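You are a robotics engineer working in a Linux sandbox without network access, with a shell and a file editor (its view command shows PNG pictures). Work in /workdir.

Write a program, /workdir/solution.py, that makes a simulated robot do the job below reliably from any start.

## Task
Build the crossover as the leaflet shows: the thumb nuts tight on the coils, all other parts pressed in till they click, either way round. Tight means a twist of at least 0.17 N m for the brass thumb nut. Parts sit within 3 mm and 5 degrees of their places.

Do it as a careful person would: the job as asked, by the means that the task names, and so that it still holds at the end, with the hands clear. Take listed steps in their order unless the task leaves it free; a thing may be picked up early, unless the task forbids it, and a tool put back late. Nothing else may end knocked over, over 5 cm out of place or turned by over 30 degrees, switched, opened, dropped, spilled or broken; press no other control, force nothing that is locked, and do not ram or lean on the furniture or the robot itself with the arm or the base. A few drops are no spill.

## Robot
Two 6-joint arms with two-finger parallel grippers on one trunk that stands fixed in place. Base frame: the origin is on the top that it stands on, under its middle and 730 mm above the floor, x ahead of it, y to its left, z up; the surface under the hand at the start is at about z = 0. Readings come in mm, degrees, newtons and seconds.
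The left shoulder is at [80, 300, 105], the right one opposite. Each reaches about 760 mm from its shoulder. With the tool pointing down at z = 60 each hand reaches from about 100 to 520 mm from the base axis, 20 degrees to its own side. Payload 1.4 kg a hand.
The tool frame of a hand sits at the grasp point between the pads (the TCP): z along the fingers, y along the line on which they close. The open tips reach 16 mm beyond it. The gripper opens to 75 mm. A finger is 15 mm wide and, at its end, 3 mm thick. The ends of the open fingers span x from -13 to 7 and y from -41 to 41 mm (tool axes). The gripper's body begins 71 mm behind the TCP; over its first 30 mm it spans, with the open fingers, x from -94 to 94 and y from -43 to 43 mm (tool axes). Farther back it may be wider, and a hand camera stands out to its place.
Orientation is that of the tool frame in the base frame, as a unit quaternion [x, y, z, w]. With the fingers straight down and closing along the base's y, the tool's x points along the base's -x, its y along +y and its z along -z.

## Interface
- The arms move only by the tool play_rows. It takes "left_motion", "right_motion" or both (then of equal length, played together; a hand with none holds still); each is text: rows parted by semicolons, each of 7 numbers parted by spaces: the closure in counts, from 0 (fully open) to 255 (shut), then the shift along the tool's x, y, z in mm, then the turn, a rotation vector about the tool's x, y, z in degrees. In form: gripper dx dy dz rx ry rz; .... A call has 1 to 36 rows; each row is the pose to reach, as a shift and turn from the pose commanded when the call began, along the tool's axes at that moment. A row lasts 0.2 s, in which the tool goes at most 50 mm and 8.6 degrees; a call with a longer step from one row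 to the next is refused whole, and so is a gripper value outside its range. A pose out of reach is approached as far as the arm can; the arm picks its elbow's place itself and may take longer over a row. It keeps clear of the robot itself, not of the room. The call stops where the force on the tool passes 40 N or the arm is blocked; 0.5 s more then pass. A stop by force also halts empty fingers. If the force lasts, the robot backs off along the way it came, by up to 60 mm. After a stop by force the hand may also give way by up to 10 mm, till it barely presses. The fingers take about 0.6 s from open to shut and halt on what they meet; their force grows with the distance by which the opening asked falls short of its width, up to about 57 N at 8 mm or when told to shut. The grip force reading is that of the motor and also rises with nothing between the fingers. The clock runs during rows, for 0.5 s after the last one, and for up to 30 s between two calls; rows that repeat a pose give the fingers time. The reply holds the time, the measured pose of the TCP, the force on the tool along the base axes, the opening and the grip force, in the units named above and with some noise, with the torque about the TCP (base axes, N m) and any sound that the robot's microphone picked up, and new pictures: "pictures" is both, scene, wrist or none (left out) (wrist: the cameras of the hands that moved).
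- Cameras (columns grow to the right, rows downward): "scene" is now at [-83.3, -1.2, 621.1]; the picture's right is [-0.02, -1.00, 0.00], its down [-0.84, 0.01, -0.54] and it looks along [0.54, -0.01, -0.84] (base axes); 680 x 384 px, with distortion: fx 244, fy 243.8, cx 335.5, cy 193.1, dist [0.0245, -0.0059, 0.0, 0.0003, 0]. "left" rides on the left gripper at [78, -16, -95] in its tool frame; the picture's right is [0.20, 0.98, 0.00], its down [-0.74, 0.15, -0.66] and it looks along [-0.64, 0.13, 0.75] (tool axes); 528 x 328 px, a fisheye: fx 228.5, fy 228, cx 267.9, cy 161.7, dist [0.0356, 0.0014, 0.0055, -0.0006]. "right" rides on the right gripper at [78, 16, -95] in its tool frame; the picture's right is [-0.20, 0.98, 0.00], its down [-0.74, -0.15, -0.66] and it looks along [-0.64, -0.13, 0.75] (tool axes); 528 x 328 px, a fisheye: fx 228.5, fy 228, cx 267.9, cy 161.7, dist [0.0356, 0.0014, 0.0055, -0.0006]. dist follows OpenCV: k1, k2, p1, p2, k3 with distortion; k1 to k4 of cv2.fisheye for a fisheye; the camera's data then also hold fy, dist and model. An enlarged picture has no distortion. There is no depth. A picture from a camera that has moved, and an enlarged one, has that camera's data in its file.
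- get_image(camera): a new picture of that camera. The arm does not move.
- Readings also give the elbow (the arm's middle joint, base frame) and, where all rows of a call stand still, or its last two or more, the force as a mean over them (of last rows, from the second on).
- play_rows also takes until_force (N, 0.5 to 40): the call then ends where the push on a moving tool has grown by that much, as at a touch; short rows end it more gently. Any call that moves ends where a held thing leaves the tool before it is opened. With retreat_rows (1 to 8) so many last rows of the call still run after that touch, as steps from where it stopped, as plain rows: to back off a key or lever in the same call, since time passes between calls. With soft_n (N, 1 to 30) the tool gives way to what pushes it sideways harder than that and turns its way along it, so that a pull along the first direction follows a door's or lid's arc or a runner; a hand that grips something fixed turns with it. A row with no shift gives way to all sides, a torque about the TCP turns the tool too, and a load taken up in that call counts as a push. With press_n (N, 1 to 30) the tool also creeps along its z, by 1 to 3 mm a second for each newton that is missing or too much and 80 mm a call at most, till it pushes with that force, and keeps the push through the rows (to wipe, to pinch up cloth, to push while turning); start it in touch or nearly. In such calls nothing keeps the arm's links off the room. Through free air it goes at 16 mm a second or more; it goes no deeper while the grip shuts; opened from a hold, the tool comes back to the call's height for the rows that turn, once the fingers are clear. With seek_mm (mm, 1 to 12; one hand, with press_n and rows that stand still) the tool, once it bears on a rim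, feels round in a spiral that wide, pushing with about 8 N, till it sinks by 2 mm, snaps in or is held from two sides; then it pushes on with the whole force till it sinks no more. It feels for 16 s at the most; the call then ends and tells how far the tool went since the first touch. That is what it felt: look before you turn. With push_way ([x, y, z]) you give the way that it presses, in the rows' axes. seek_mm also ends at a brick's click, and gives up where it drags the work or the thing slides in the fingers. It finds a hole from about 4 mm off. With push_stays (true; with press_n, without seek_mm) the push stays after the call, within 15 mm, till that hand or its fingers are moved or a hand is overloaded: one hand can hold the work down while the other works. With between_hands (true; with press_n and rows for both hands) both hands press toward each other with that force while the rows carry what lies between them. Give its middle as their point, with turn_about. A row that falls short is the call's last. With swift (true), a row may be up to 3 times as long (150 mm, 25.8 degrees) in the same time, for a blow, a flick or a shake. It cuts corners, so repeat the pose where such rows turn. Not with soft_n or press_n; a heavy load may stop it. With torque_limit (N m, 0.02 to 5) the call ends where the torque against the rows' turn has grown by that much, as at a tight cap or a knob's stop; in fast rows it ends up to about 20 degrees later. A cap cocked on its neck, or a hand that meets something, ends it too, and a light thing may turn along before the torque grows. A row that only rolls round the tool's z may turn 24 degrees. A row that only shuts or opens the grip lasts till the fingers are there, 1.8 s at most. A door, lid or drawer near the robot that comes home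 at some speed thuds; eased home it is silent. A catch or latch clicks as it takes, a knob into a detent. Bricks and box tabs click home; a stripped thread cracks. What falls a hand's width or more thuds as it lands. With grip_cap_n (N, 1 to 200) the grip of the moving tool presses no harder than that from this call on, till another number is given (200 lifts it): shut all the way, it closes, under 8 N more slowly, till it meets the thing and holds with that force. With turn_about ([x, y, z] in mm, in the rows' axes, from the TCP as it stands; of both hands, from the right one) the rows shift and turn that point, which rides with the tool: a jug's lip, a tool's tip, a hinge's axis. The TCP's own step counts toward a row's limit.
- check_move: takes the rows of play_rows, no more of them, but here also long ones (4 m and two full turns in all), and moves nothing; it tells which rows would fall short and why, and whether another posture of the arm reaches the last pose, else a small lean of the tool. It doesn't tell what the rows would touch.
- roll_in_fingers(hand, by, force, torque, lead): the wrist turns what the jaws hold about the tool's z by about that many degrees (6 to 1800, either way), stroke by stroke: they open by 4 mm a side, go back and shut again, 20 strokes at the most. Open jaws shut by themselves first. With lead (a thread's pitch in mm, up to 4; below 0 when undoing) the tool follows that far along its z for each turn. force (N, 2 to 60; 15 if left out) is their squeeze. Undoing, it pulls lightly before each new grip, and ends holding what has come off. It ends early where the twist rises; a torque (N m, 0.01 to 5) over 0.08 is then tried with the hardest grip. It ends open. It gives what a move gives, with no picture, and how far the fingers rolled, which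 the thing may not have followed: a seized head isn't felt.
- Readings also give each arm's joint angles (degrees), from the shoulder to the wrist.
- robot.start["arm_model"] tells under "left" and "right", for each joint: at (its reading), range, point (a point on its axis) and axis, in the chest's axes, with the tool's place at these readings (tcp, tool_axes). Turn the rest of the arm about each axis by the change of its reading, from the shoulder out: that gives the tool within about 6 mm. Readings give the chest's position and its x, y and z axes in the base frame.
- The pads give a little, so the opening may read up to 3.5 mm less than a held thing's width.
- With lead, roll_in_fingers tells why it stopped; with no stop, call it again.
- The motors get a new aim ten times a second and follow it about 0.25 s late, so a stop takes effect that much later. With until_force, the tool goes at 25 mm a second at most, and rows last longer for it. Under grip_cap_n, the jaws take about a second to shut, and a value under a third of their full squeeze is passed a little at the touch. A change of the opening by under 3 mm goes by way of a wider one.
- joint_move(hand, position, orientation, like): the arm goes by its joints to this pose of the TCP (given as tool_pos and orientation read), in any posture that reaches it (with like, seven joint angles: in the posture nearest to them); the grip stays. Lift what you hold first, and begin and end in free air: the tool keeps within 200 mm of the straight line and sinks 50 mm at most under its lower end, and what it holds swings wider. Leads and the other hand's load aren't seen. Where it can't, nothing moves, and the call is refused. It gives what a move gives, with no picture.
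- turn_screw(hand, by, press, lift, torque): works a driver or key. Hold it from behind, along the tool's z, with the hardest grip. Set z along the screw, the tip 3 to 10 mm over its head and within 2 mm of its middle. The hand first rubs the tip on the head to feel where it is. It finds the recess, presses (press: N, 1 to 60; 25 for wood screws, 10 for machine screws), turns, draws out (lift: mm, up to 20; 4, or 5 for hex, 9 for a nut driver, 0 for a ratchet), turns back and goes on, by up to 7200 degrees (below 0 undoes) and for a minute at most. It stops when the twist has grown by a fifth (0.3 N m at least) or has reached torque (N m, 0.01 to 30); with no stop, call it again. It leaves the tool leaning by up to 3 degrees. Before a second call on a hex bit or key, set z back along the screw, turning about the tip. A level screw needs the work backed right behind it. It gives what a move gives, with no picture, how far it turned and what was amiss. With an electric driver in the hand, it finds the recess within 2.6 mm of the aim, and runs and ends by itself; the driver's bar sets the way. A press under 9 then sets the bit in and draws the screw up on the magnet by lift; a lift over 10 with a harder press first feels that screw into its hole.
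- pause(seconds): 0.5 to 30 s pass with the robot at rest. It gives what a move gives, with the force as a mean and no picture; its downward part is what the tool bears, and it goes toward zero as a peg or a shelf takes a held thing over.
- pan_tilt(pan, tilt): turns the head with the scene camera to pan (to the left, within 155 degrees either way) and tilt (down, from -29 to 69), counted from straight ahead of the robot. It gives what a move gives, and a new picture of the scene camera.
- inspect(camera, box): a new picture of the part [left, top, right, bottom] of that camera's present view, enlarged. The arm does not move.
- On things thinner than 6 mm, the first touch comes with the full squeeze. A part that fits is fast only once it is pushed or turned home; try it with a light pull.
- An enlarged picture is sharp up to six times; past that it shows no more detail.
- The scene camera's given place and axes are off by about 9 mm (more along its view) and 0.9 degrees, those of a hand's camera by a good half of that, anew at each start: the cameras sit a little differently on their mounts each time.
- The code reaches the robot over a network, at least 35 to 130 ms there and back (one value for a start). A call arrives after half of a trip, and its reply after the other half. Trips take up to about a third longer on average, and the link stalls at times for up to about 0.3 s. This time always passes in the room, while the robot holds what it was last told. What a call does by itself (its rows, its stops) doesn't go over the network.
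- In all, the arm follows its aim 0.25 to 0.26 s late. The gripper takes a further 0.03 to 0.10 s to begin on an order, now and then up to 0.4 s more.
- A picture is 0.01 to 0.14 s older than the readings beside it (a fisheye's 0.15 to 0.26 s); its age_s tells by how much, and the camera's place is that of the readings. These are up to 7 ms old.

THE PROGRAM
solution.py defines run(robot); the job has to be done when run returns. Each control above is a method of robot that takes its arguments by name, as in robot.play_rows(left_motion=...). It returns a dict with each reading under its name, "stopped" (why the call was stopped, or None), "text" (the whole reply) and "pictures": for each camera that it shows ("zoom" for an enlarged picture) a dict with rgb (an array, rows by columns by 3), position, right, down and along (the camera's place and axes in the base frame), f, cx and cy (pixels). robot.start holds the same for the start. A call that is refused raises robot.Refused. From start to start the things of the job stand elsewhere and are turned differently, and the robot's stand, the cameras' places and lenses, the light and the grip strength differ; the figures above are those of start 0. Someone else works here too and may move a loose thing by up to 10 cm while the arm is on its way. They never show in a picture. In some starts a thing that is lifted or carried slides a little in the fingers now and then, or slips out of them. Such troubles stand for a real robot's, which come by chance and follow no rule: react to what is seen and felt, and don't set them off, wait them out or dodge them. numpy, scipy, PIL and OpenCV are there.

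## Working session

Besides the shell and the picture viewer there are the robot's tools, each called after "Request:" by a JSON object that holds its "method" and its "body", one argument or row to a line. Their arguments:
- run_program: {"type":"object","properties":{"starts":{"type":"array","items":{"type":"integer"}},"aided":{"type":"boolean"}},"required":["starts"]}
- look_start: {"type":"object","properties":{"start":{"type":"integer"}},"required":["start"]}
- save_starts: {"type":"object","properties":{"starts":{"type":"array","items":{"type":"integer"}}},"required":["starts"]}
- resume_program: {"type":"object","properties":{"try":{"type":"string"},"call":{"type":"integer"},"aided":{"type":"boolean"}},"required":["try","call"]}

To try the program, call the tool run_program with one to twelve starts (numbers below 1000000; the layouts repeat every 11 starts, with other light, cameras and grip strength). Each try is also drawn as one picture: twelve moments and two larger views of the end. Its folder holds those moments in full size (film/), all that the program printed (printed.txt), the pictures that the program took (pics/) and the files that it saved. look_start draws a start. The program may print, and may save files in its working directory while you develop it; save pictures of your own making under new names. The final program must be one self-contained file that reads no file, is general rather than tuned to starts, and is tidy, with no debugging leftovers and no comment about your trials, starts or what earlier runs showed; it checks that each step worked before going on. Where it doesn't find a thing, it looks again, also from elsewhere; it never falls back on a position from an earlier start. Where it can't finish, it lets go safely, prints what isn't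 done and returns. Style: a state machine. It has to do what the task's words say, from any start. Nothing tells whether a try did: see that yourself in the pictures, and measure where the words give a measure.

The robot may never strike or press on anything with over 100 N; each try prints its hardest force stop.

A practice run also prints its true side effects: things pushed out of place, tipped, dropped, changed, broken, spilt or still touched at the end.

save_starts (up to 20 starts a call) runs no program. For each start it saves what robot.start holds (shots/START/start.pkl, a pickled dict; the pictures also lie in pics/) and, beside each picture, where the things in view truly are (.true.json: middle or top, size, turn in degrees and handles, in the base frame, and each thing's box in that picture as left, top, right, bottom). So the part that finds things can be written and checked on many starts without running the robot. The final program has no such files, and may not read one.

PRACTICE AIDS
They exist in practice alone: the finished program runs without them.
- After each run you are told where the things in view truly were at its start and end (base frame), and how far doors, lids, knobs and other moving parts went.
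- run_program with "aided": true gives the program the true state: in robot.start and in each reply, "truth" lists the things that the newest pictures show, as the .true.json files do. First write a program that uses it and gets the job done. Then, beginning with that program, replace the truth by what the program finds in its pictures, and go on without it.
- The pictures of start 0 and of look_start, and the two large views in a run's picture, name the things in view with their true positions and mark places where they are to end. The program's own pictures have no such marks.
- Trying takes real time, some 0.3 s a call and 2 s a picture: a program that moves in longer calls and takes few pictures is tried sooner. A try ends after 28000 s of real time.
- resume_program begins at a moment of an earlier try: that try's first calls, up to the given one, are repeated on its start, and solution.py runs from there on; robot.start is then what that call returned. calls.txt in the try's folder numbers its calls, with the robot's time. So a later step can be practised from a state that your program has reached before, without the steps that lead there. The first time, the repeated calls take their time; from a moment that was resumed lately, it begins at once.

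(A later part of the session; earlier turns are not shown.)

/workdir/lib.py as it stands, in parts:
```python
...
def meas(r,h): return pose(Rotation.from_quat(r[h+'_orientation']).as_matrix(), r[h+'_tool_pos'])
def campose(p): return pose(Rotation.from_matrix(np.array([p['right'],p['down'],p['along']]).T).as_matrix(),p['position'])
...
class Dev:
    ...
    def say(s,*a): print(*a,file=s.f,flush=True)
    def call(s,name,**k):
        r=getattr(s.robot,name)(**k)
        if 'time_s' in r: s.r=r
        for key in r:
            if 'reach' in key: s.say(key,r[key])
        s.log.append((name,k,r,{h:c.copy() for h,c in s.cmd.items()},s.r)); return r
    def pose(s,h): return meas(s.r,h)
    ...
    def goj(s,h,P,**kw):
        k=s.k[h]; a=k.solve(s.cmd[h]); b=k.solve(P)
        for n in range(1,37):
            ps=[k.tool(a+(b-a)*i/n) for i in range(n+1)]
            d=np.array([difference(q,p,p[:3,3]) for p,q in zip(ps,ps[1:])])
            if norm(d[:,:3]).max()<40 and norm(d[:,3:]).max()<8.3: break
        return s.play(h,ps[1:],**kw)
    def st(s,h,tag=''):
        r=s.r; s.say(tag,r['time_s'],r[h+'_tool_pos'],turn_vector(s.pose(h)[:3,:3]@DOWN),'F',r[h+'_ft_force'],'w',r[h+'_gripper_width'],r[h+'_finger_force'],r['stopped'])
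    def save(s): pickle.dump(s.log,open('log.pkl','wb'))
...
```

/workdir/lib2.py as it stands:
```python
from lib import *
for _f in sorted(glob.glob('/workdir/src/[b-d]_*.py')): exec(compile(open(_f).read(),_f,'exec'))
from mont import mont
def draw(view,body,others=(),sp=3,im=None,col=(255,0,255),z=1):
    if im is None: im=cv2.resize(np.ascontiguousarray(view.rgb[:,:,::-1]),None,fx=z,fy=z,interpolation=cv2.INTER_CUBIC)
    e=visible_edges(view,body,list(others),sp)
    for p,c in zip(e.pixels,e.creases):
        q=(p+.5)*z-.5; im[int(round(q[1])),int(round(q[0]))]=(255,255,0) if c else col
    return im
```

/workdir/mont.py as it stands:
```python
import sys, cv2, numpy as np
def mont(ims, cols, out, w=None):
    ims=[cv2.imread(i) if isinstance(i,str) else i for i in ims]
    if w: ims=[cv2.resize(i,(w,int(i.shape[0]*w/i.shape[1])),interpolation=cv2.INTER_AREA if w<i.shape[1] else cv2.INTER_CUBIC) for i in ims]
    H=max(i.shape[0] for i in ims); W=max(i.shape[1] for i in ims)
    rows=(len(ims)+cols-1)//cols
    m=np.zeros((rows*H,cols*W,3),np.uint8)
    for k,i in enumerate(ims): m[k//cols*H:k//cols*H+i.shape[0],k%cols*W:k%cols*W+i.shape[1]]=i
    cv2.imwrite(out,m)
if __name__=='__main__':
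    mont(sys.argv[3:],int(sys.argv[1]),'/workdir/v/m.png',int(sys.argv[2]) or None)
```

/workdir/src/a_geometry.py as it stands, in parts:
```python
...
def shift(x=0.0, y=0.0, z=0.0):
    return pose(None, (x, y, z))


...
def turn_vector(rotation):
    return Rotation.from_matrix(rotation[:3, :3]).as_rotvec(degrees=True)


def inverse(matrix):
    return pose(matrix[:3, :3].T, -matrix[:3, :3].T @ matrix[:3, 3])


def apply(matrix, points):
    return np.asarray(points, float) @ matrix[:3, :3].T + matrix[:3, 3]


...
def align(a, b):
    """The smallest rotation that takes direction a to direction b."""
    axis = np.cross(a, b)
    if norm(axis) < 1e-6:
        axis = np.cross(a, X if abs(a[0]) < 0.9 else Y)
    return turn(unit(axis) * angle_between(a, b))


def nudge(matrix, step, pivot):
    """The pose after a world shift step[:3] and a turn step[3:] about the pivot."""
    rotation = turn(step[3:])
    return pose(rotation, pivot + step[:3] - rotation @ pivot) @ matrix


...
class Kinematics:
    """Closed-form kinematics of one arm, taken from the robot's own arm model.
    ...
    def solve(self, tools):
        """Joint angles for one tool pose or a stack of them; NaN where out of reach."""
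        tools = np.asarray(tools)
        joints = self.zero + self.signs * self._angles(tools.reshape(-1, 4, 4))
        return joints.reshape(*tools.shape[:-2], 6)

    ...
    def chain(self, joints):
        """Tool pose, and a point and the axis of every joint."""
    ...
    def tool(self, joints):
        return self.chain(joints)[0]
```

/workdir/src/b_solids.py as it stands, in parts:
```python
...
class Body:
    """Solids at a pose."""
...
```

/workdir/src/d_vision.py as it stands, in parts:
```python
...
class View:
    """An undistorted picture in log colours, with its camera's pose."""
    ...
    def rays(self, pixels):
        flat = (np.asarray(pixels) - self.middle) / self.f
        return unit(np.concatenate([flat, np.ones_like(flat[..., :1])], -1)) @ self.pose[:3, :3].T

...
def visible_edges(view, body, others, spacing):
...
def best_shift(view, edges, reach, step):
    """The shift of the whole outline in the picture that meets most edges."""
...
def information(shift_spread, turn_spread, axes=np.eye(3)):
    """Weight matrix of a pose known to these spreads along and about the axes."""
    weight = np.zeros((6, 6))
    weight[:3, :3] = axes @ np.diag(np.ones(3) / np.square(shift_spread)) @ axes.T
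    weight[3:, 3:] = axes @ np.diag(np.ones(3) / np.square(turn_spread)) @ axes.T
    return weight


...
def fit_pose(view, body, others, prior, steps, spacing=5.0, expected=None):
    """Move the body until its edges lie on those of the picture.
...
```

```bash
cd /workdir; cat runs/019_start0/log.txt runs/019_start22/log.txt; tail -8 runs/019_start6/log.txt | cut -c1-250; grep -v "servo\|^grip" runs/019_start33/log.txt | cut -c1-170 | tail -64
```

```text
0 [-0.17  0.44 -0.37  0.3  -0.19 -0.15]
1 [ 0.13  0.24 -0.03  0.25 -0.07 -0.01]
2 [ 0.3   0.34 -0.1   0.64  0.43  0.65]
3 [0.37 0.31 0.46 0.65 0.82 1.05]
4 [0.49 0.52 0.36 1.45 1.01 1.59]
5 [0.75 0.55 0.51 1.47 1.36 1.86]
6 [0.8  0.71 0.84 1.9  1.42 2.32]
5 [0.57 0.84 0.67 1.94 1.32 1.93]
4 [0.65 0.76 0.79 1.33 1.39 1.67]
3 [0.55 0.63 0.58 0.98 1.23 1.24]
2 [0.39 0.56 0.42 0.67 0.85 0.75]
1 [0.27 0.43 0.32 0.35 0.57 0.62]
0 [ 0.27  0.13  0.48 -0.09  0.51  0.3 ]
-1 [ 0.19  0.1  -0.04 -0.06  0.   -0.36]
-2 [ 0.    0.12 -0.3  -0.38 -0.06 -0.3 ]
-3 [-0.25 -0.16 -0.28 -1.1  -0.64 -1.05]
-4 [-0.44 -0.33 -0.76 -0.98 -1.05 -1.29]
-3 [-0.43 -0.29 -0.44 -1.12 -1.03 -1.29]
-2 [-0.28 -0.32 -0.17 -1.04 -0.75 -0.82]
-1 [-0.27 -0.17 -0.25 -0.32 -0.54 -0.4 ]
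0 [ 0.   -0.06  0.08  0.   -0.23 -0.3 ]
1 [ 0.18 -0.28  0.4  -0.02  0.13  0.2 ]
2 [0.   0.17 0.28 0.57 0.21 0.76]
3 [0.33 0.2  0.35 0.66 0.69 0.85]
4 [0.43 0.3  0.7  0.89 0.74 1.36]
none [ 0.11  0.44 -0.67  0.44 -0.09 -0.27] [0.36 1.14 0.4 ] [-1. -1.  1. -1.  0.  1.]
dither2 [-0.05  0.03  0.14  0.05 -0.05 -0.02] [-0.42 -0.73 -0.7 ] [-1.  1. -1.  1.  0. -1.]
dither1 [ 0.02 -0.21  0.15  0.07  0.    0.16] [-0.76 -0.29  0.9 ] [-1.  1. -1.  1.  0. -1.]
slow [ 0.12  0.09  0.35 -0.12  0.06 -0.15] [-1.14 -0.42 -1.9 ] [-1. -1.  1. -1.  0.  1.]
none [-0.06 -0.37  0.47 -0.21  0.02  0.36] [-0.61 -0.88  0.5 ] [ 1.  1. -1. -1.  0. -1.]
dither2 [-0.07 -0.04  0.37 -0.22 -0.02  0.09] [-0.37 -0.71 -1.3 ] [ 1.  1. -1.  1.  0. -1.]
dither1 [-0.02 -0.25  0.5  -0.24  0.11  0.03] [-0.27 -0.94 -0.3 ] [ 1.  1. -1.  1.  0.  1.]
right hand out of reach, approached as far as the arm can row 1 (row 1: joint 4 at its end (1 is at the shoulder); short by 8.0 mm and 0.0 degrees)
slow [-0.46 -2.31  4.91 -2.82  0.06 -1.3 ] [ 0.25 -6.17 -3.8 ] [-1.  1.  1. -1.  0.  1.]
none [-0.97 -2.05  3.79 -2.51 -0.07 -1.38] [ 1.89 -8.15 -2.6 ] [ 1.  1. -1.  1.  0.  1.]
dither2 [-0.84 -1.56  3.39 -1.98 -0.05 -0.74] [ 0.64 -7.55 -3.8 ] [-1.  1. -1.  1.  0.  1.]
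dither1 [-0.76 -1.06  2.71 -1.71  0.15 -0.93] [ 0.96 -6.95 -4.3 ] [-1. -1.  1. -1.  0.  1.]
slow [-0.89 -1.37  2.94 -1.8   0.02 -0.77] [ 1.83 -7.54 -3.8 ] [ 1.  1.  1. -1.  0. -1.]
none [-0.68 -1.3   3.53 -2.01 -0.07 -0.47] [ 0.38 -7.02 -6.1 ] [-1. -1.  1. -1.  0. -1.]
dither2 [-1.04 -0.77  2.31 -1.7  -0.05 -1.33] [ 2.35 -7.25 -5.4 ] [-1.  1. -1. -1.  0.  1.]
dither1 [-1.13 -1.06  2.26 -1.45 -0.04 -1.01] [ 1.72 -8.25 -2.9 ] [ 1.  1. -1.  1.  0. -1.]
slow [-1.03 -1.68  3.43 -2.1  -0.1  -0.8 ] [ 1.88 -8.42 -3.7 ] [ 1.  1. -1.  1.  0. -1.]
none [-0.86 -1.46  3.05 -2.04  0.04 -0.62] [ 1.37 -7.03 -3.3 ] [ 1.  1. -1.  1.  0. -1.]
dither2 [-1.   -1.05  2.69 -1.77 -0.23 -1.  ] [ 0.88 -7.31 -5.1 ] [ 1.  1. -1.  1.  0. -1.]
dither1 [-0.91 -0.8   2.26 -1.58  0.01 -1.16] [ 1.57 -6.89 -4.9 ] [ 1.  1. -1. -1.  0. -1.]
slow [-0.81 -1.78  3.33 -2.13  0.04 -0.59] [ 0.53 -7.49 -3.4 ] [-1.  1. -1.  1.  0. -1.]
40 [ 250.8 -149.2   40.9] [-0.02  0.13 -0.37  0.2  -0.11 -0.15] [0.62, 0.08, 0.3] [0.0, 0.03, 0.02]
30 [ 249.7 -149.7   31.7] [ 0.04 -0.19 -0.21  0.36 -0.11 -0.09] [0.24, 0.09, 0.13] [-0.02, 0.02, 0.03]
27 [ 249.9 -149.8   28.6] [ 0.   -0.17 -0.21  0.34 -0.11 -0.13] [0.38, 0.34, 0.41] [-0.01, 0.0, 0.0]
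24 [ 250.2 -149.6   27.1] [ 0.02 -0.33 -0.41  0.6  -0.07 -0.12] [0.08, -0.13, 2.42] [0.05, 0.0, 0.02]
21 [ 250.3 -149.2   27. ] [ 0.07 -0.54 -0.9   1.29 -0.07 -0.07] [0.61, 0.06, 4.94] [0.01, 0.02, 0.01]
18 [ 250.3 -149.2   26.9] [ 0.07 -0.81 -1.3   1.97 -0.07 -0.07] [0.86, 0.4, 7.51] [0.0, 0.05, -0.01]
12 [ 250.3 -149.2   26.6] [ 0.07 -1.39 -2.07  3.32 -0.07 -0.07] [1.12, 0.63, 11.92] [0.05, -0.03, 0.02]
6 [ 250.5 -149.4   26.2] [ 0.01 -1.98 -2.81  4.64 -0.07 -0.12] [0.88, 0.68, 16.44] [0.02, -0.02, 0.0]
0 [ 250.3 -149.3   25.9] [ 0.03 -2.87 -3.27  5.75 -0.11 -0.1 ] [0.7, 0.79, 20.4] [0.04, -0.07, -0.01]
-6 [ 250.2 -149.5   25.3] [ 0.01 -3.9  -3.54  6.68 -0.11 -0.12] [-0.28, 0.48, 24.86] [0.03, 0.0, -0.03]
6 [ 250.1 -149.6   26.2] [ 0.01 -2.65 -2.16  4.04 -0.11 -0.12] [-0.91, -0.52, 15.65] [0.02, -0.07, 0.01]
18 [ 250.4 -149.8   26.7] [-0.06 -1.44 -0.66  1.33 -0.11 -0.19] [-0.95, -0.6, 6.18] [0.07, -0.09, -0.03]
30 [ 249.1 -151.2   30.6] [-0.16 -0.29  0.19  0.17 -0.14 -0.15] [-0.47, -0.45, -0.41] [-0.01, -0.01, 0.0]
   T ceramic resistor [314.0, -42.0, 44.0] 90.0 179 [35.0, 52.0]
servo 11.6 [316.1, -42.3, 64.0] [ 23.63 -23.11  87.45] F [-1.3, -0.5, -1.5] w 47.0 52.1 None
   T ceramic resistor [315.0, -42.0, 44.0] 90.0 179 [35.0, 53.0]
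servo 12.7 [317.4, -41.0, 63.3] [ 23.62 -23.1   87.53] F [-3.0, -1.4, -0.7] w 47.0 51.7 None
   T ceramic resistor [316.0, -40.0, 43.0] 90.0 179 [35.0, 52.0]
seek 30.6 [320.4, -40.0, 54.8] [ 26.08 -31.01  88.89] F [-1.6, -0.9, 8.8] w 47.0 52.4 None
   >> right joints allow a turn about the tool's z of: [180.0, -70.0] | the right tool went since the first touch: [0.2, 0.8, 0.2]
   T ceramic resistor [319.0, -34.0, 37.0] 92.0 172 [26.0, 48.0]
seek 24.6 [400.8, 79.1, 46.1] [ -0.12   2.46 -40.13] F [-0.9, -1.7, -1.1] w 46.0 54.7 stopped in row 10 (left hand): it sank and bears again, or is held from two sides; t
===== nut (0, 0)
up 34.5 [483.5, 120.5, 84.6] [  -0.      0.13 -109.95] F [-5.3, 2.1, -2.6] w 23.2 57.2 None
   T brass thumb nut [401.0, 83.0, 68.0] -81.0 4 [57.0, 78.0]
   T brass thumb nut [401.0, 83.0, 68.0] -81.0 4 [57.0, 78.0]
   T brass thumb nut [388.0, 62.0, 80.0] -82.0 4 [69.0, 90.0]
   T brass thumb nut [396.0, 72.0, 79.0] -81.0 4 [68.0, 89.0]
   T brass thumb nut [397.0, 72.0, 74.0] -81.0 4 [64.0, 85.0]
on 41.0 [404.3, 75.4, 84.6] [  0.47  -0.7  -39.88] F [4.1, -2.3, 6.4] w 23.2 57.0 None
   T brass thumb nut [397.0, 73.0, 63.0] -81.0 0 [54.0, 73.0]
turn 43.8 [398.7, 73.2, 81.4] [  -2.58   -0.3  -144.71] F [2.2, -1.7, 1.5] w 23.2 57.0 None
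[-0.18, 0.02, 0.05] 97.66357088088989
turn 52.8 [397.6, 72.0, 79.8] [  -2.58   -0.46 -144.96] F [2.8, -4.8, 1.3] w 23.3 21.7 None
[0.08, 0.17, 0.06] 111.31622576713562
turn 61.9 [400.1, 73.4, 80.0] [  -1.97    0.3  -144.35] F [1.5, -1.5, -0.6] w 23.2 27.5 None
[-0.16, -0.06, 0.08] 127.15869808197021
turn 71.3 [399.6, 72.8, 78.6] [  -1.98   -0.   -144.82] F [4.7, -4.7, 1.7] w 23.7 26.3 None
[0.17, 0.22, 0.04] 145.7382242679596
turn 80.6 [400.5, 73.8, 78.8] [  -1.97   -0.   -144.61] F [3.8, -3.7, 0.8] w 23.5 25.0 None
[0.12, 0.16, 0.07] 163.10730814933777
turn 89.7 [400.3, 73.3, 77.1] [  -2.13   -0.   -144.82] F [-0.6, -0.3, 0.2] w 23.4 25.6 None
[-0.09, 0.03, 0.07] 181.70989966392517
turn 99.0 [399.7, 72.5, 76.0] [  -2.28    0.15 -144.93] F [2.0, -2.5, -0.5] w 23.4 24.9 None
[-0.08, 0.07, 0.04] 200.21088290214539
turn 108.2 [400.2, 73.3, 75.9] [  -2.13   -0.15 -144.71] F [4.6, -4.2, 0.7] w 23.4 24.4 None
[0.21, 0.24, 0.11] 215.83450055122375
turn 117.3 [400.0, 72.9, 75.4] [  -2.12   -0.15 -144.46] F [-0.5, -2.1, 0.0] w 23.7 28.9 None
[-0.12, -0.07, 0.08] 232.16661047935486
turn 128.7 [400.3, 73.3, 74.9] [  -2.12    0.15 -144.35] F [4.4, -4.0, 0.1] w 23.4 24.8 None
[0.03, 0.07, 0.07] 262.01917123794556
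STOP stopped in row 25 (left hand): the torque grew by the amount asked; the commanded pose is now the measured one
turn 139.8 [401.5, 72.0, 74.6] [  -2.03   -0.41 -112.26] F [-1.2, 2.5, 0.4] w 23.6 24.1 stopped in row 25 (left hand): the torque grew by the amount asked; the commanded 
[0.0, 0.17, -0.05] 293.75799798965454
   T brass thumb nut [398.0, 73.0, 57.0] -94.0 0 [48.0, 67.0]
3 38.8 [0.0, -0.09, 0.14] None None
6 36.3 [0.18, 0.25, 0.1] None None
9 33.5 [0.26, 0.24, 0.2] None None
   T brass thumb nut [398.0, 73.0, 57.0] -99.0 0 [48.0, 67.0]
12 30.4 [-0.13, 0.0, 0.19] None None
15 28.0 [0.15, 0.18, 0.27] None None
18 25.2 [0.03, 0.06, 0.33] None None
   T brass thumb nut [398.0, 73.0, 57.0] -107.0 0 [48.0, 67.0]
21 22.7 [0.1, 0.16, 0.35] None None
24 20.2 [0.04, 0.09, 0.36] None None
27 17.1 [0.13, 0.03, 0.4] None None
   T brass thumb nut [398.0, 73.0, 57.0] -114.0 0 [48.0, 67.0]
30 14.7 [0.04, 0.11, 0.48] None None
33 11.7 [0.01, 0.09, 0.48] None None
36 9.1 [0.01, 0.11, 0.55] None None
   T brass thumb nut [397.0, 73.0, 57.0] -120.0 0 [48.0, 67.0]
39 6.4 [0.02, 0.1, 0.61] None None
42 4.1 [0.04, 0.07, 0.65] None None
45 1.1 [0.02, 0.05, 0.66] None None
   T brass thumb nut [397.0, 73.0, 57.0] -126.0 0 [48.0, 67.0]
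48 -1.4 [0.12, 0.08, 0.72] None None
51 -3.9 [-0.37, -0.05, 0.77] None None
54 -7.5 [0.11, 0.05, 0.73] None None
   T brass thumb nut [397.0, 73.0, 57.0] -130.0 0 [48.0, 67.0]
57 -11.0 [0.09, 0.03, 0.62] None None
60 -16.8 [0.14, 0.0, 0.23] None None
63 -19.7 [0.02, 0.04, 0.27] None None
   T brass thumb nut [397.0, 73.0, 57.0] -131.0 0 [48.0, 67.0]
66 -22.6 [-0.14, -0.01, 0.28] None None
69 -24.6 [0.09, 0.01, 0.4] None None
```

```bash
cd /workdir && cat > t.py <<'EOF'
from lib2 import *
for S in (0,11):
    L=pickle.load(open(f'runs/019_start{S}/log.pkl','rb')); st=L[0][2]; h='left'
    k=Kinematics(st['arm_model'][h],pose(np.array(st['chest axes']).T,st['chest position']))
    B=shift(357,65,23); rows=[]; cur=None
    for n,kw,r,cmd,last in L:
        if n!='inspect': continue
        p=r['pictures']['zoom']; cam=campose(p); v=View(p,inverse(B)@cam)
        if cur is None:
            best=None
            for roll in (-3,0,3):
                P=nudge(np.eye(4),np.r_[0,0,0,roll*v.pose[:3,2]],v.eye)
                e=visible_edges(v,Body(BOARD,P),[Body(GROUND,P)],10); s=best_shift(v,e,48,3)
                P=nudge(P,np.r_[0,0,0,turn_vector(align(v.rays(v.middle),v.rays(v.middle+s)))],v.eye)
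                f=fit_pose(v,Body(BOARD,P),[Body(GROUND,P)],information(15,4),(3,2,1,.7))
                if best is None or f.support>best.support: best=f
            cur=best.pose
        f=fit_pose(v,Body(BOARD,cur),[Body(GROUND,cur)],information(15,4),(2,1,.7)); cur=f.pose
        true_cam=B@inverse(f.pose)@v.pose; T=meas(last,h); mount=inverse(T)@cam
        rows.append((k.solve(true_cam@inverse(mount)),k.solve(T),k.solve(cmd[h]),(true_cam@inverse(mount))[:3,3]-T[:3,3],f.support,np.array(last[h+'_joint angles'])[[0,1,3,4,5,6]]))
    a,b,c,d,s,j=map(np.array,zip(*rows))
    print(S,s.min(),(a-b).mean(0))
    for i in range(len(a)): print(i,(a-b-(a-b).mean(0))[i],(c-b)[i],(d-d.mean(0))[i], (j-b)[i])
EOF
python3 t.py
```

```text
0 0.7180704947840117 [ 0.82 -2.92  2.27 -2.3   1.15  3.72]
0 [-0.13  0.02 -0.06  0.1  -0.03 -0.02] [ 0.17 -0.44  0.37 -0.3   0.19  0.15] [0.37 0.68 0.25] [ 0.03 -0.04  0.2  -0.12 -0.01  0.  ]
1 [-0.12 -0.03  0.05 -0.02 -0.01 -0.04] [ 0.02 -0.09  0.18  0.05  0.36  0.41] [0.42 0.65 0.03] [ 0.02  0.06 -0.04  0.02 -0.03  0.16]
2 [-0.07  0.05 -0.06  0.01 -0.02  0.02] [ 0.   -0.04  0.4  -0.04  0.17  0.15] [ 0.37  0.12 -0.04] [ 0.05  0.06  0.03 -0.07 -0.03 -0.1 ]
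3 [-0.1   0.   -0.06  0.05 -0.03 -0.02] [ 0.08  0.14 -0.01  0.25  0.08  0.15] [0.42 0.36 0.11] [ 0.08 -0.01 -0.03  0.02 -0.02  0.  ]
4 [-0.07 -0.01 -0.02 -0.    0.    0.03] [ 0.11  0.08  0.24 -0.25  0.19  0.01] [ 0.4   0.3  -0.13] [-0.04  0.08 -0.03  0.03 -0.1   0.06]
5 [-0.06  0.05 -0.07 -0.03 -0.03  0.05] [-0.    0.2   0.24  0.03  0.14  0.14] [ 0.52 -0.05 -0.35] [-0.    0.05 -0.08  0.01 -0.05 -0.01]
6 [-0.04  0.04 -0.06 -0.05 -0.02  0.06] [ 0.1   0.19  0.06 -0.1   0.38  0.08] [ 0.53 -0.2  -0.44] [ 0.05  0.19 -0.11  0.07 -0.01  0.03]
7 [ 0.04 -0.01  0.02 -0.09  0.03  0.31] [ 0.18 -0.09  0.08 -0.44  0.18  0.07] [ 0.01 -0.37 -0.44] [ 0.08  0.06  0.06 -0.07 -0.02  0.12]
8 [ 0.09  0.02  0.01 -0.04  0.02  0.05] [-0.05 -0.16 -0.19 -0.13 -0.19 -0.07] [-0.16 -0.53 -0.45] [ 0.    0.04 -0.06  0.04  0.01  0.08]
9 [ 0.18 -0.    0.03 -0.03  0.05  0.05] [-0.1  -0.18 -0.13 -0.08 -0.33 -0.04] [-0.57 -0.78 -0.27] [ 0.    0.07 -0.05  0.09 -0.03  0.01]
10 [ 0.16  0.03 -0.03 -0.02  0.04  0.03] [-0.09 -0.26 -0.12 -0.07 -0.25  0.05] [-0.42 -0.87 -0.11] [-0.04  0.04  0.01 -0.1  -0.04  0.  ]
11 [ 0.13 -0.01  0.04 -0.03  0.07  0.  ] [-0.12 -0.28 -0.17 -0.05 -0.27 -0.22] [-0.42 -0.49 -0.08] [-0.02 -0.03  0.11 -0.08  0.03  0.13]
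12 [ 0.16  0.05 -0.07  0.08  0.08  0.03] [-0.27 -0.13 -0.48  0.09 -0.52 -0.3 ] [-0.53 -0.61  0.1 ] [-0.02  0.07 -0.05  0.06 -0.01  0.05]
13 [ 0.   -0.   -0.04  0.11  0.05 -0.06] [-0.34 -0.25 -0.11 -0.24 -0.3  -0.04] [-0.09  0.3   0.37] [ 0.06 -0.    0.07 -0.06  0.    0.11]
14 [ 0.17 -0.05  0.12 -0.05  0.07  0.01] [-0.3  -0.42  0.01 -0.22 -0.54 -0.5 ] [-0.84 -0.51  0.12] [ 0.05 -0.02  0.04 -0.14 -0.04 -0.05]
15 [ 0.1   0.01 -0.01  0.07  0.03 -0.07] [-0.2  -0.29 -0.17  0.2  -0.26 -0.15] [-0.61 -0.27  0.34] [ 0.01 -0.04  0.11 -0.12  0.04  0.1 ]
16 [ 0.14 -0.03  0.04  0.06  0.08 -0.04] [-0.16 -0.27  0.16 -0.22 -0.15 -0.31] [-0.84 -0.18  0.48] [-0.01  0.13 -0.11  0.06 -0.04  0.04]
17 [ 0.1  -0.04  0.09  0.    0.02 -0.06] [-0.02 -0.16 -0.01  0.22  0.12  0.09] [-0.73 -0.19  0.29] [ 0.08  0.09 -0.03 -0.01  0.03  0.04]
18 [-0.09 -0.01  0.01  0.07 -0.07 -0.11] [-0.02  0.02 -0.13  0.44  0.15  0.02] [-0.01  0.54  0.33] [ 0.03  0.02  0.   -0.09  0.05  0.07]
19 [-0.11 -0.06  0.07 -0.   -0.07 -0.09] [0.12 0.02 0.1  0.02 0.24 0.  ] [0.09 0.6  0.22] [ 0.02 -0.03 -0.02 -0.01  0.04  0.05]
20 [-0.24 -0.01  0.04 -0.15 -0.13 -0.11] [-0.    0.06 -0.08 -0.    0.23  0.3 ] [ 1.07  0.62 -0.11] [ 0.05 -0.04  0.15 -0.13  0.03  0.05]
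21 [-0.06 -0.05  0.08 -0.07 -0.01 -0.01] [-0.03  0.43 -0.25  0.32  0.17  0.2 ] [ 0.13  0.37 -0.03] [ 0.07  0.19 -0.17  0.09  0.08  0.14]
22 [ 0.01 -0.01 -0.03  0.04 -0.03  0.02] [0.3  0.13 0.02 0.03 0.38 0.04] [-0.13 -0.07  0.09] [ 0.05  0.04 -0.05  0.01  0.09 -0.01]
23 [-0.1   0.02 -0.01 -0.02 -0.03 -0.01] [0.12 0.25 0.1  0.25 0.21 0.35] [ 0.46  0.36 -0.17] [ 0.02  0.   -0.02  0.02  0.01  0.  ]
24 [-0.1   0.03 -0.07  0.02 -0.04 -0.01] [ 0.17  0.3  -0.1   0.31  0.46  0.24] [ 0.53  0.23 -0.12] [ 0.02  0.1  -0.17  0.09 -0.04 -0.01]
11 0.7234944110826538 [ 1.43 -1.56  3.04 -4.38  0.85  4.72]
0 [-0.05  0.01 -0.05  0.06  0.01  0.03] [ 0.2   0.57 -0.44  0.3   0.28 -0.14] [0.23 0.22 0.31] [ 0.03  0.09 -0.19  0.13  0.08 -0.11]
1 [-0.14 -0.02  0.01  0.02 -0.03 -0.02] [ 0.2   0.23  0.08 -0.05  0.27  0.11] [0.47 0.67 0.07] [-0.02  0.   -0.02 -0.02 -0.03 -0.06]
2 [-0.11 -0.03  0.04 -0.03 -0.04 -0.01] [ 0.24  0.09  0.18 -0.08  0.38  0.39] [ 0.38  0.5  -0.08] [-0.03  0.11 -0.07  0.05 -0.01 -0.08]
3 [-0.11  0.02 -0.08  0.05 -0.05 -0.01] [0.02 0.21 0.08 0.19 0.21 0.09] [0.43 0.35 0.07] [-0.   -0.02 -0.02  0.02  0.01  0.03]
4 [-0.11 -0.01  0.06 -0.1  -0.06 -0.03] [ 0.21 -0.02  0.08  0.1   0.54  0.12] [ 0.44  0.38 -0.49] [ 0.04  0.    0.03 -0.08  0.15  0.05]
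5 [-0.13 -0.03  0.1  -0.15 -0.1  -0.03] [0.09 0.12 0.04 0.32 0.14 0.32] [ 0.45  0.45 -0.65] [-0.03  0.09 -0.07  0.05 -0.06 -0.05]
6 [-0.11 -0.03  0.07 -0.14 -0.04  0.02] [0.27 0.1  0.09 0.19 0.39 0.25] [ 0.52  0.43 -0.61] [-0.    0.13 -0.07  0.12 -0.   -0.02]
7 [-0.06 -0.03  0.15 -0.18 -0.02  0.02] [ 0.12 -0.12  0.06 -0.05  0.1  -0.07] [ 0.21  0.36 -0.84] [-0.    0.05 -0.14  0.08  0.01 -0.04]
8 [ 0.01 -0.05  0.16 -0.15 -0.02  0.05] [ 0.12 -0.15 -0.23  0.01 -0.07 -0.06] [-0.17  0.1  -0.72] [ 0.05  0.07 -0.18  0.04  0.13 -0.03]
9 [ 0.06  0.03  0.01 -0.04  0.03  0.04] [-0.01 -0.24 -0.16 -0.   -0.21 -0.11] [-0.17 -0.23 -0.42] [ 0.07  0.03  0.04 -0.07 -0.01  0.02]
10 [ 0.24 -0.05  0.04 -0.02  0.17  0.06] [-0.07 -0.17 -0.2   0.05 -0.35 -0.09] [-0.75 -0.75  0.12] [-0.04 -0.05 -0.05 -0.02 -0.04  0.04]
11 [ 0.15  0.04 -0.04  0.02  0.06  0.01] [-0.14 -0.09 -0.36  0.08 -0.37 -0.08] [-0.46 -0.62 -0.09] [ 0.04  0.08 -0.06  0.01 -0.07  0.06]
12 [ 0.12  0.07 -0.1   0.11  0.06 -0.03] [-0.15 -0.15 -0.5   0.12 -0.51 -0.5 ] [-0.39 -0.43  0.11] [-0.02  0.07 -0.05  0.05 -0.01 -0.07]
13 [ 0.16  0.05 -0.11  0.14  0.07  0.01] [-0.   -0.21 -0.47  0.3  -0.16 -0.11] [-0.62 -0.6   0.38] [-0.02  0.06 -0.08  0.03  0.04  0.02]
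14 [ 0.15  0.08 -0.11  0.12  0.06  0.01] [-0.12 -0.23 -0.42 -0.   -0.31 -0.08] [-0.55 -0.69  0.28] [ 0.   -0.01 -0.08  0.03 -0.    0.06]
15 [ 0.18  0.02 -0.05  0.11  0.07 -0.  ] [-0.22 -0.19 -0.27  0.08 -0.27 -0.11] [-0.82 -0.69  0.48] [-0.04  0.08 -0.17  0.11 -0.07 -0.08]
16 [ 0.17 -0.01  0.03  0.01  0.11  0.02] [-0.2  -0.26 -0.3   0.02 -0.4  -0.34] [-0.67 -0.67  0.36] [ 0.02  0.16 -0.15  0.15  0.   -0.01]
17 [ 0.1  -0.05  0.01  0.05  0.03 -0.01] [-0.1  -0.22 -0.01  0.06 -0.13  0.02] [-0.51 -0.42  0.68] [-0.02  0.05 -0.11 -0.01 -0.03 -0.05]
18 [-0.03 -0.02 -0.05  0.09 -0.02 -0.05] [-0.01 -0.08  0.06  0.25  0.02  0.03] [0.01 0.02 0.69] [ 0.02  0.04  0.01 -0.02  0.13 -0.04]
19 [ 0.02  0.03 -0.05  0.05  0.01 -0.03] [0.11 0.17 0.05 0.39 0.18 0.15] [-0.03 -0.23  0.35] [-0.02  0.04 -0.15  0.12 -0.02 -0.02]
20 [-0.03 -0.   -0.06  0.07 -0.06  0.01] [0.3  0.13 0.3  0.01 0.16 0.12] [ 0.05 -0.05  0.42] [ 0.03  0.05 -0.05  0.04  0.07 -0.05]
21 [-0.12  0.06 -0.09  0.03 -0.05 -0.01] [0.16 0.27 0.12 0.1  0.29 0.55] [0.59 0.27 0.04] [ 0.04  0.14 -0.08  0.03 -0.01  0.08]
22 [-0.14 -0.01 -0.01  0.01 -0.05 -0.02] [0.25 0.12 0.25 0.04 0.41 0.4 ] [0.52 0.58 0.05] [-0.02  0.04 -0.   -0.03  0.01  0.03]
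23 [-0.11 -0.   -0.02  0.01 -0.05  0.  ] [0.35 0.24 0.15 0.06 0.54 0.27] [ 0.43  0.39 -0.06] [ 0.03  0.11 -0.06  0.09  0.05 -0.  ]
24 [-0.14 -0.08  0.15 -0.15 -0.07 -0.03] [ 0.11 -0.03  0.2  -0.12  0.42  0.34] [ 0.42  0.65 -0.46] [ 0.04 -0.11  0.15 -0.19  0.02 -0.03]
```

```bash
cd /workdir && python3 mont.py 4 400 runs/007_start0/part_*.png runs/007_start6/part_*.png runs/007_start7/part_*.png runs/006_start10/part_*.png runs/006_start6/part_*.png runs/006_start7/part_*.png; ls runs/006_start6 runs/006_start7 | grep part; cat shape.py
```

```text
from lib2 import *
def refine_shape(make,P,items,free=None,rounds=4,prior=None,step=1.0,sp=4,verbose=True):
    """items: list of dict(view,pose,others[,prior,expected,make]); joint GN with per-item pose marginalised"""
    P=dict(P); keys=free or list(P)
    for rd in range(rounds):
        H=np.eye(len(keys))*0.3; g=np.zeros(len(keys)); sup=[]; cache={}
        for it in items:
            arg=it.get('arg')
            if arg not in cache:
                mk=(lambda p: make(p,arg)) if arg is not None else make
                cache[arg]=(mk(P),[mk({**P,k:P[k]+1e-3}) for k in keys])
            S,Sd=cache[arg]
            v=it['view']; pr=it.get('prior',information(30,5))
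            f=fit_pose(v,Body(S,it['pose']),it['others'],pr,(2*step,step) if rd==0 else (step,),sp,it.get('expected')); it['pose']=f.pose; sup.append(f.support); it['support']=f.support
            e=visible_edges(v,Body(S,f.pose),it['others'],sp)
            if len(e.points)<12: continue
            eye=apply(inverse(f.pose),v.eye); seg=np.concatenate([s.outline(eye) for s in S])
            a=seg[:,0]; d=seg[:,1]-a; idx=[]; fr=[]
            for ch in np.array_split(e.points,max(1,len(e.points)//200)):
                t=np.clip(((ch[:,None]-a)*d).sum(-1)/np.maximum((d*d).sum(-1),1e-9),0,1); i=norm(a+t[...,None]*d-ch[:,None]).argmin(1); idx.append(i); fr.append(t[np.arange(len(i)),i])
            idx=np.concatenate(idx); fr=np.concatenate(fr)[:,None]
            off,st=edge_profiles(v,e,step)
            peak=(st[:,1:-1]>=st[:,:-2])&(st[:,1:-1]>st[:,2:]); cu=np.minimum(st[:,:-2]-2*st[:,1:-1]+st[:,2:],-1e-6)
            pl=off[1:-1]+step*np.clip((st[:,:-2]-st[:,2:])/(2*cu),-.5,.5); sh=peak*np.minimum(st[:,1:-1],.6)**2*np.exp(-.5*(pl/(step*(2.5 if rd<rounds-2 else 1.5)))**2); sh/=sh.sum(1,keepdims=True)+.006
            w=sh.sum(1); res=(sh*pl).sum(1)
            pts=apply(f.pose,e.points); J=[]
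            for j in range(6):
                s6=np.zeros(6); s6[j]=1e-3; J.append(((v.project(apply(nudge(f.pose,s6,f.pose[:3,3]),e.points))-e.pixels)*e.normals).sum(1)*1e3)
            for s2 in Sd:
                sg=np.concatenate([s.outline(eye) for s in s2])
                if sg.shape!=seg.shape: J.append(np.zeros(len(w))); continue
                dp=(sg-seg)[idx]; dp=dp[:,0]*(1-fr)+dp[:,1]*fr
                J.append(np.clip(((v.project(apply(f.pose,e.points+dp))-e.pixels)*e.normals).sum(1)*1e3,-100,100))
            J=np.array(J).T; sc=min(1,60/len(w))/(0.6*step)**2; A=sc*(J.T*w)@J; b=sc*J.T@res; A[:6,:6]+=pr
            b[:6]+=pr@difference(it['expected'],f.pose,f.pose[:3,3]) if it.get('expected') is not None else 0
            K=A[6:,:6]@np.linalg.inv(A[:6,:6]); H+=A[6:,6:]-K@A[:6,6:]; g+=b[6:]-K@b[:6]
        dx=np.linalg.solve(H,g)
        for k,x in zip(keys,dx): P[k]=float(P[k]+np.clip(1.3*x,-1,1))
        if verbose: print(rd,np.mean(sup).round(3),np.abs(dx).max().round(2),flush=True)
    print({k:round(P[k],2) for k in keys})
    return P[ WARN:0@0.133] global loadsave.cpp:275 findDecoder imread_('runs/006_start6/part_*.png'): can't open/read file: check file path/integrity
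[ WARN:0@0.133] global loadsave.cpp:275 findDecoder imread_('runs/006_start7/part_*.png'): can't open/read file: check file path/integrity
Traceback (most recent call last):
  File "/workdir/mont.py", line 11, in <module>
    mont(sys.argv[3:],int(sys.argv[1]),'/workdir/v/m.png',int(sys.argv[2]) or None)
    ~~~~^^^^^^^^^^^^^^^^^^^^^^^^^^^^^^^^^^^^^^^^^^^^^^^^^^^^^^^^^^^^^^^^^^^^^^^^^^^
  File "/workdir/mont.py", line 4, in mont
    if w: ims=[cv2.resize(i,(w,int(i.shape[0]*w/i.shape[1])),interpolation=cv2.INTER_AREA if w<i.shape[1] else cv2.INTER_CUBIC) for i in ims]
                                   ^^^^^^^
AttributeError: 'NoneType' object has no attribute 'shape'
```

View /workdir/v/m.png

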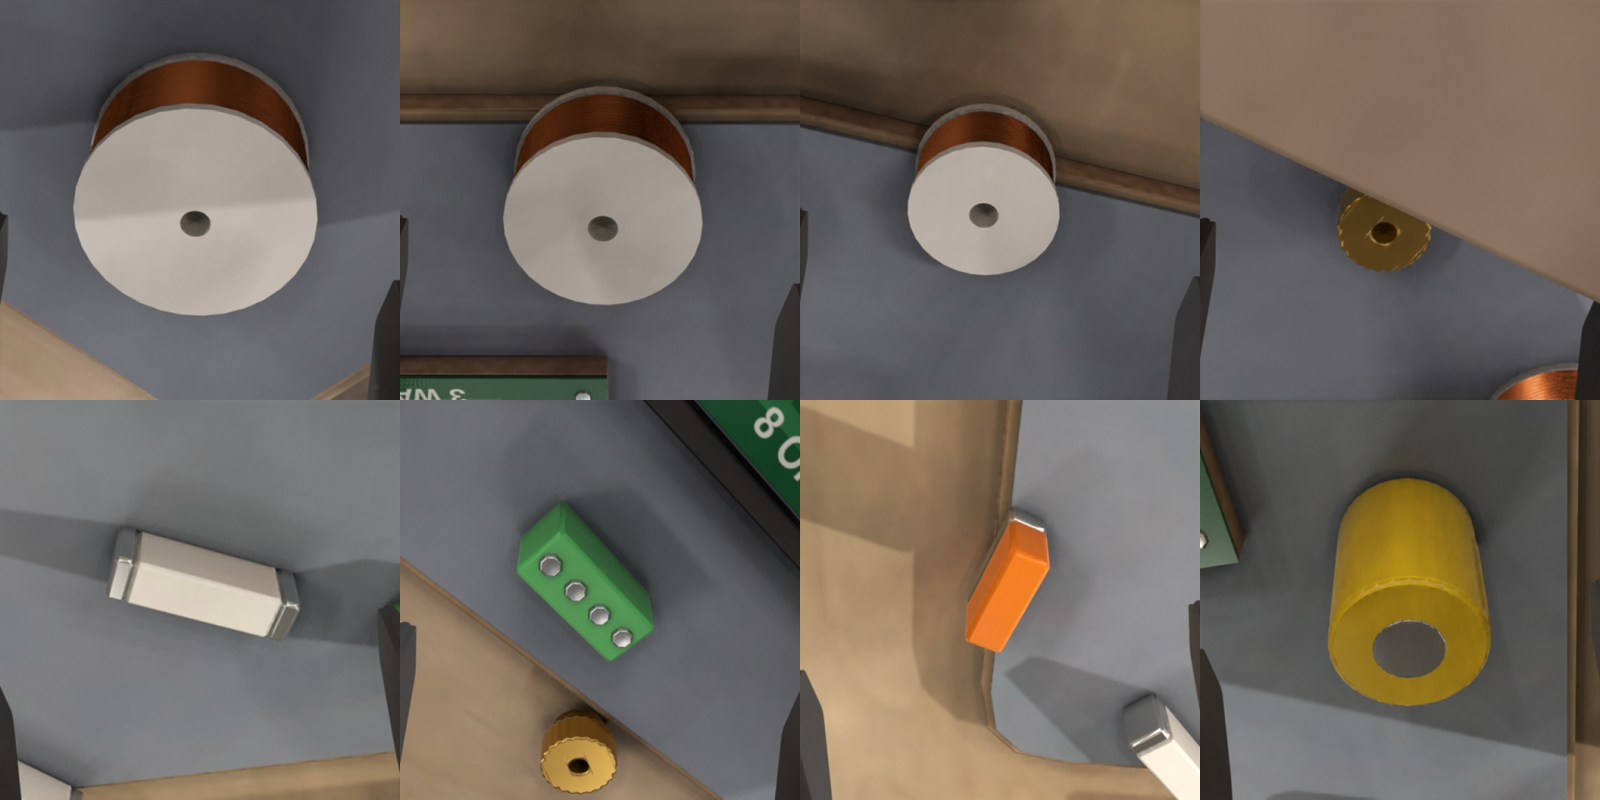

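```bash
cd /workdir && python3 mont.py 5 320 runs/007_start0/part_*.png runs/007_start6/part_*.png runs/007_start7/part_*.png runs/006_start10/part_*.png; cat > t.py <<'EOF'
from lib2 import *
st=pickle.load(open('shots/0/start.pkl','rb'))
for h in HANDS:
    k=Kinematics(st['arm_model'][h],pose(np.array(st['chest axes']).T,st['chest position']))
    print(k.base,k.lengths,k.wrist_in_tool,k.shoulder_out)
    for q in ([0,-50,110,50,90,0],[0,-40,100,50,90,0],[0,-60,120,50,90,0],[0,-30,110,60,90,0]):
        T,p,a=k.chain(np.array(q,float)); print(q,T[:3,3],T[:3,2],p[2],p[3])
# stiffness
L=pickle.load(open('runs/019_start22/log.pkl','rb')); h='right'
rows=[]
for n,kw,r,cmd,last in L[-26:]:
    if 'right_mean force' not in r: continue
    q=k.solve(meas(r,h)); T,p,a=k.chain(q); F=np.array(r['right_mean force']); M=np.array(r['right_moment'])
    tau=(np.cross(a,T[:3,3]-p)*F).sum(1)/1000+a@M; dq=q-k.solve(cmd[h]); rows.append((tau,dq)); print(tau,dq)
t,d=map(np.array,zip(*rows)); print((t*d).sum(0)/(d*d).sum(0)*57.3)
L=pickle.load(open('runs/019_start0/log.pkl','rb')); h='left'; rows=[]
k=Kinematics(st['arm_model'][h],pose(np.array(st['chest axes']).T,st['chest position']))
for S in ('019_start0','019_start11'):
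  for n,kw,r,cmd,last in pickle.load(open(f'runs/{S}/log.pkl','rb'))[3:]:
    if 'left_mean force' not in r: continue
    q=k.solve(meas(r,h)); T,p,a=k.chain(q); F=np.array(r['left_mean force']); M=np.array(r['left_moment'])
    tau=(np.cross(a,T[:3,3]-p)*F).sum(1)/1000+a@M; dq=q-k.solve(cmd[h]); rows.append((tau,dq))
t,d=map(np.array,zip(*rows)); print((t*d).sum(0)/(d*d).sum(0)*57.3,[np.corrcoef(t[:,i],d[:,i])[0,1].round(2) for i in range(6)])
for S in ('018_start0','018_start11','017_start0'):
  h='right'; k=Kinematics(st['arm_model'][h],pose(np.array(st['chest axes']).T,st['chest position']))
  for n,kw,r,cmd,last in pickle.load(open(f'runs/{S}/log.pkl','rb'))[3:]:
    if 'press_n' in kw and not r['stopped']:
      q=k.solve(meas(r,h)); T,p,a=k.chain(q); F=np.array(r['right_ft_force']); M=np.array(r['right_moment'])
      tau=(np.cross(a,T[:3,3]-p)*F).sum(1)/1000+a@M; dq=q-k.solve(cmd[h]); print(tau[4].round(2),dq[4].round(2),(tau[4]/dq[4]*57.3).round(1))
EOF
python3 t.py
```

```text
[ 60.  299.9 104.8] [264.07 252.19  74.01] [ -43.92   -0.   -166.29] 20.00094708071221
[0, -50, 110, 50, 90, 0] [270.65 299.91 325.43] [ 0.94 -0.   -0.34] [-122.28  299.84  274.54] [ 59.89 299.88 448.94]
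[0, -40, 100, 50, 90, 0] [303.2  299.91 357.98] [ 0.94 -0.   -0.34] [-89.73 299.84 307.09] [ 92.43 299.88 481.48]
[0, -60, 120, 50, 90, 0] [244.25 299.91 287.72] [ 0.94 -0.   -0.34] [-148.68  299.84  236.84] [ 33.48 299.88 411.23]
[0, -30, 110, 60, 90, 0] [299.58 299.91 222.72] [ 0.64  0.   -0.77] [-52.03 299.84 333.49] [178.8  299.88 435.06]
[  60.  -300.1  104.8] [263.99 252.29  73.94] [ -44.04   -0.02 -166.3 ] 20.000870386368884
[0, -50, 110, 50, 90, 0] [ 270.65 -300.09  325.48] [ 0.94  0.   -0.34] [-122.25 -300.08  274.46] [  59.94 -300.1   448.98]
[0, -40, 100, 50, 90, 0] [ 303.18 -300.09  358.02] [ 0.94  0.   -0.34] [ -89.72 -300.08  307.01] [  92.48 -300.1   481.53]
[0, -60, 120, 50, 90, 0] [ 244.26 -300.09  287.78] [ 0.94  0.   -0.34] [-148.64 -300.07  236.76] [  33.55 -300.1   411.29]
[0, -30, 110, 60, 90, 0] [ 299.6  -300.09  222.78] [ 0.64  0.   -0.77] [ -52.03 -300.08  333.41] [ 178.87 -300.1   435.09]
[-0.06 -0.08 -0.21 -0.09  0.04 -0.03] [-0.02  0.13 -0.37  0.2  -0.11 -0.15]
[ 0.01 -0.02 -0.08 -0.02  0.02 -0.03] [ 0.04 -0.19 -0.21  0.36 -0.11 -0.09]
[ 0.01 -0.12 -0.24 -0.1   0.    0.  ] [ 0.   -0.17 -0.21  0.34 -0.11 -0.13]
[-0.02 -0.57 -0.48  0.08 -0.01 -0.03] [ 0.02 -0.33 -0.41  0.6  -0.07 -0.12]
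[-0.07 -1.13 -1.1   0.1   0.04 -0.02] [ 0.07 -0.53 -0.9   1.29 -0.07 -0.07]
[-0.06 -1.71 -1.69  0.14  0.01 -0.  ] [ 0.07 -0.81 -1.31  1.97 -0.07 -0.07]
[-0.03 -2.81 -2.73  0.16  0.02 -0.03] [ 0.07 -1.38 -2.08  3.31 -0.07 -0.07]
[-0.   -3.78 -3.5   0.42  0.02 -0.  ] [ 0.01 -1.97 -2.81  4.64 -0.07 -0.12]
[ 0.03 -4.71 -4.29  0.53 -0.    0.02] [ 0.03 -2.87 -3.27  5.74 -0.11 -0.1 ]
[ 0.1  -5.56 -4.78  0.98 -0.09  0.06] [ 0.01 -3.89 -3.54  6.67 -0.11 -0.12]
[ 0.05 -3.47 -2.7   0.82  0.01 -0.  ] [ 0.01 -2.64 -2.16  4.04 -0.11 -0.12]
[-0.   -1.4  -0.91  0.41 -0.01  0.04] [-0.06 -1.43 -0.66  1.33 -0.11 -0.19]
[-0.02  0.14  0.29  0.14  0.02 -0.  ] [-0.16 -0.29  0.19  0.17 -0.14 -0.15]
[-5.55 86.94 74.43  6.97 -2.32 -0.07]
[ 13.03   4.    -3.37  -0.17 -11.74   6.11] [np.float64(1.0), np.float64(1.0), np.float64(-1.0), np.float64(-1.0), np.float64(-1.0), np.float64(1.0)]
-0.36 -2.27 9.0
0.15 1.94 4.4
0.2 1.83 6.4
-0.18 -1.44 7.3
-0.06 -0.2 18.4
-0.21 -0.43 27.9
0.02 0.5 2.8
-0.02 0.57 -1.7
-0.3 -0.54 31.2
-0.47 -0.48 56.8
0.64 3.05 12.0
1.07 4.62 13.3
```

View /workdir/v/m.png

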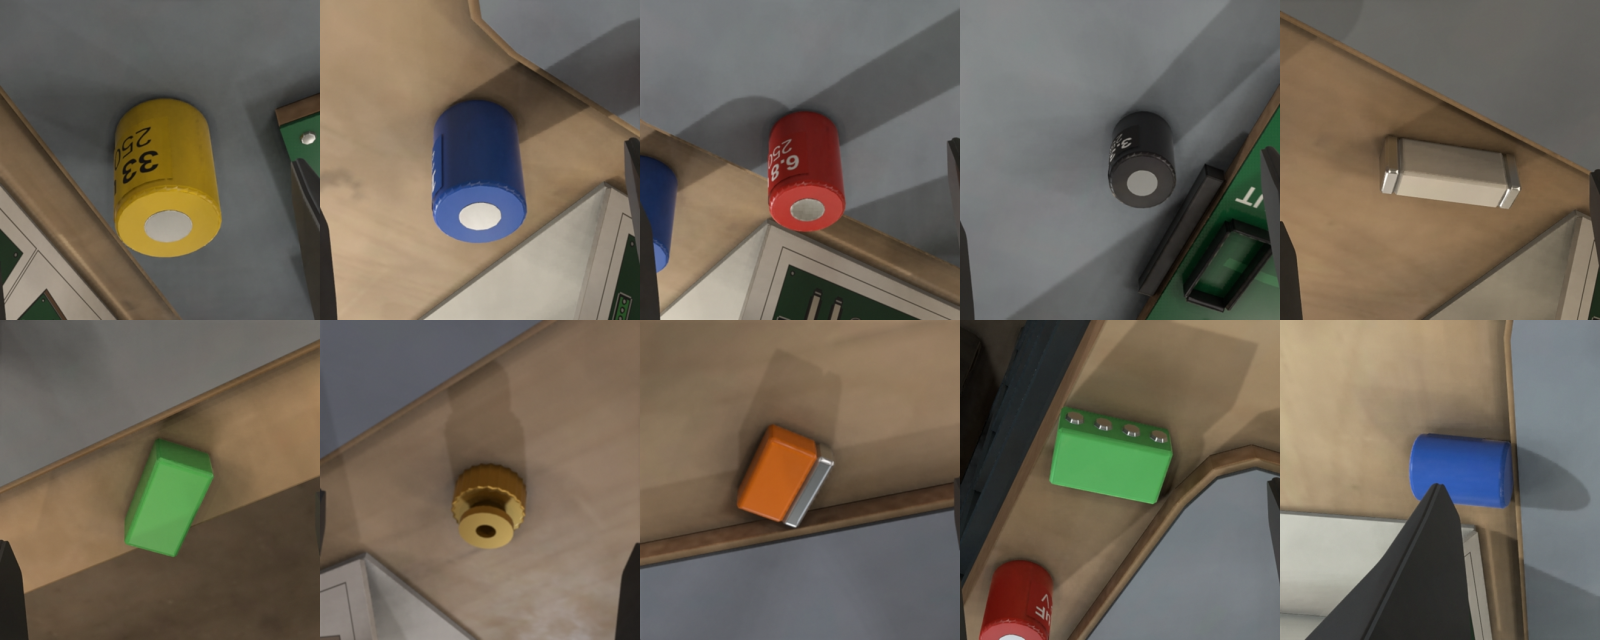

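```bash
cd /workdir && df -h . | tail -1 && cat > solution.py <<'EOF'
import sys; sys.path.insert(0,'/workdir')
from lib import *
def run(robot):
    d=Dev(robot)
    for h in HANDS: d.cmd[h]=d.pose(h)
    for h in HANDS: d.goj(h,d.k[h].tool(np.array([0,-50,110,50,90,0.])))
    p=d.call('pan_tilt',pan=0,tilt=48)['pictures']['scene']
    def px(P):
        c=apply(inverse(campose(p)),P); return np.array([p['cx'],p['cy']])+p['f']*c[...,:2]/c[...,2:]
    c=px([640,40,130]); w=p['f']*.5; d.call('inspect',camera='scene',box=[int(c[0]-w),int(c[1]-w*.565),int(c[0]+w),int(c[1]+w*.565)])
    A=px([[x,y,z] for x in (115,610) for y in (-370,460) for z in (0,45)]); lo,hi=A.min(0),A.max(0); d.say(lo,hi,p['f'])
    h_=int(np.ceil((hi[1]-lo[1])/2))+3; w_=int(h_*680/384); d.say(w_,h_,(hi-lo)[0]/w_)
    for j in range(2):
        for i in range(3):
            x=int((lo[0]+hi[0])/2+(i-1.5)*(w_-4)); y=int(lo[1]+j*(h_-4))
            d.call('inspect',camera='scene',box=[x,y,x+w_,y+h_])
    for h in HANDS: d.call('inspect',camera=h,box=[178,85,358,265])
    d.save()
EOF
```

```text
/dev/vda        252G  2.1G   80G   3% /
```

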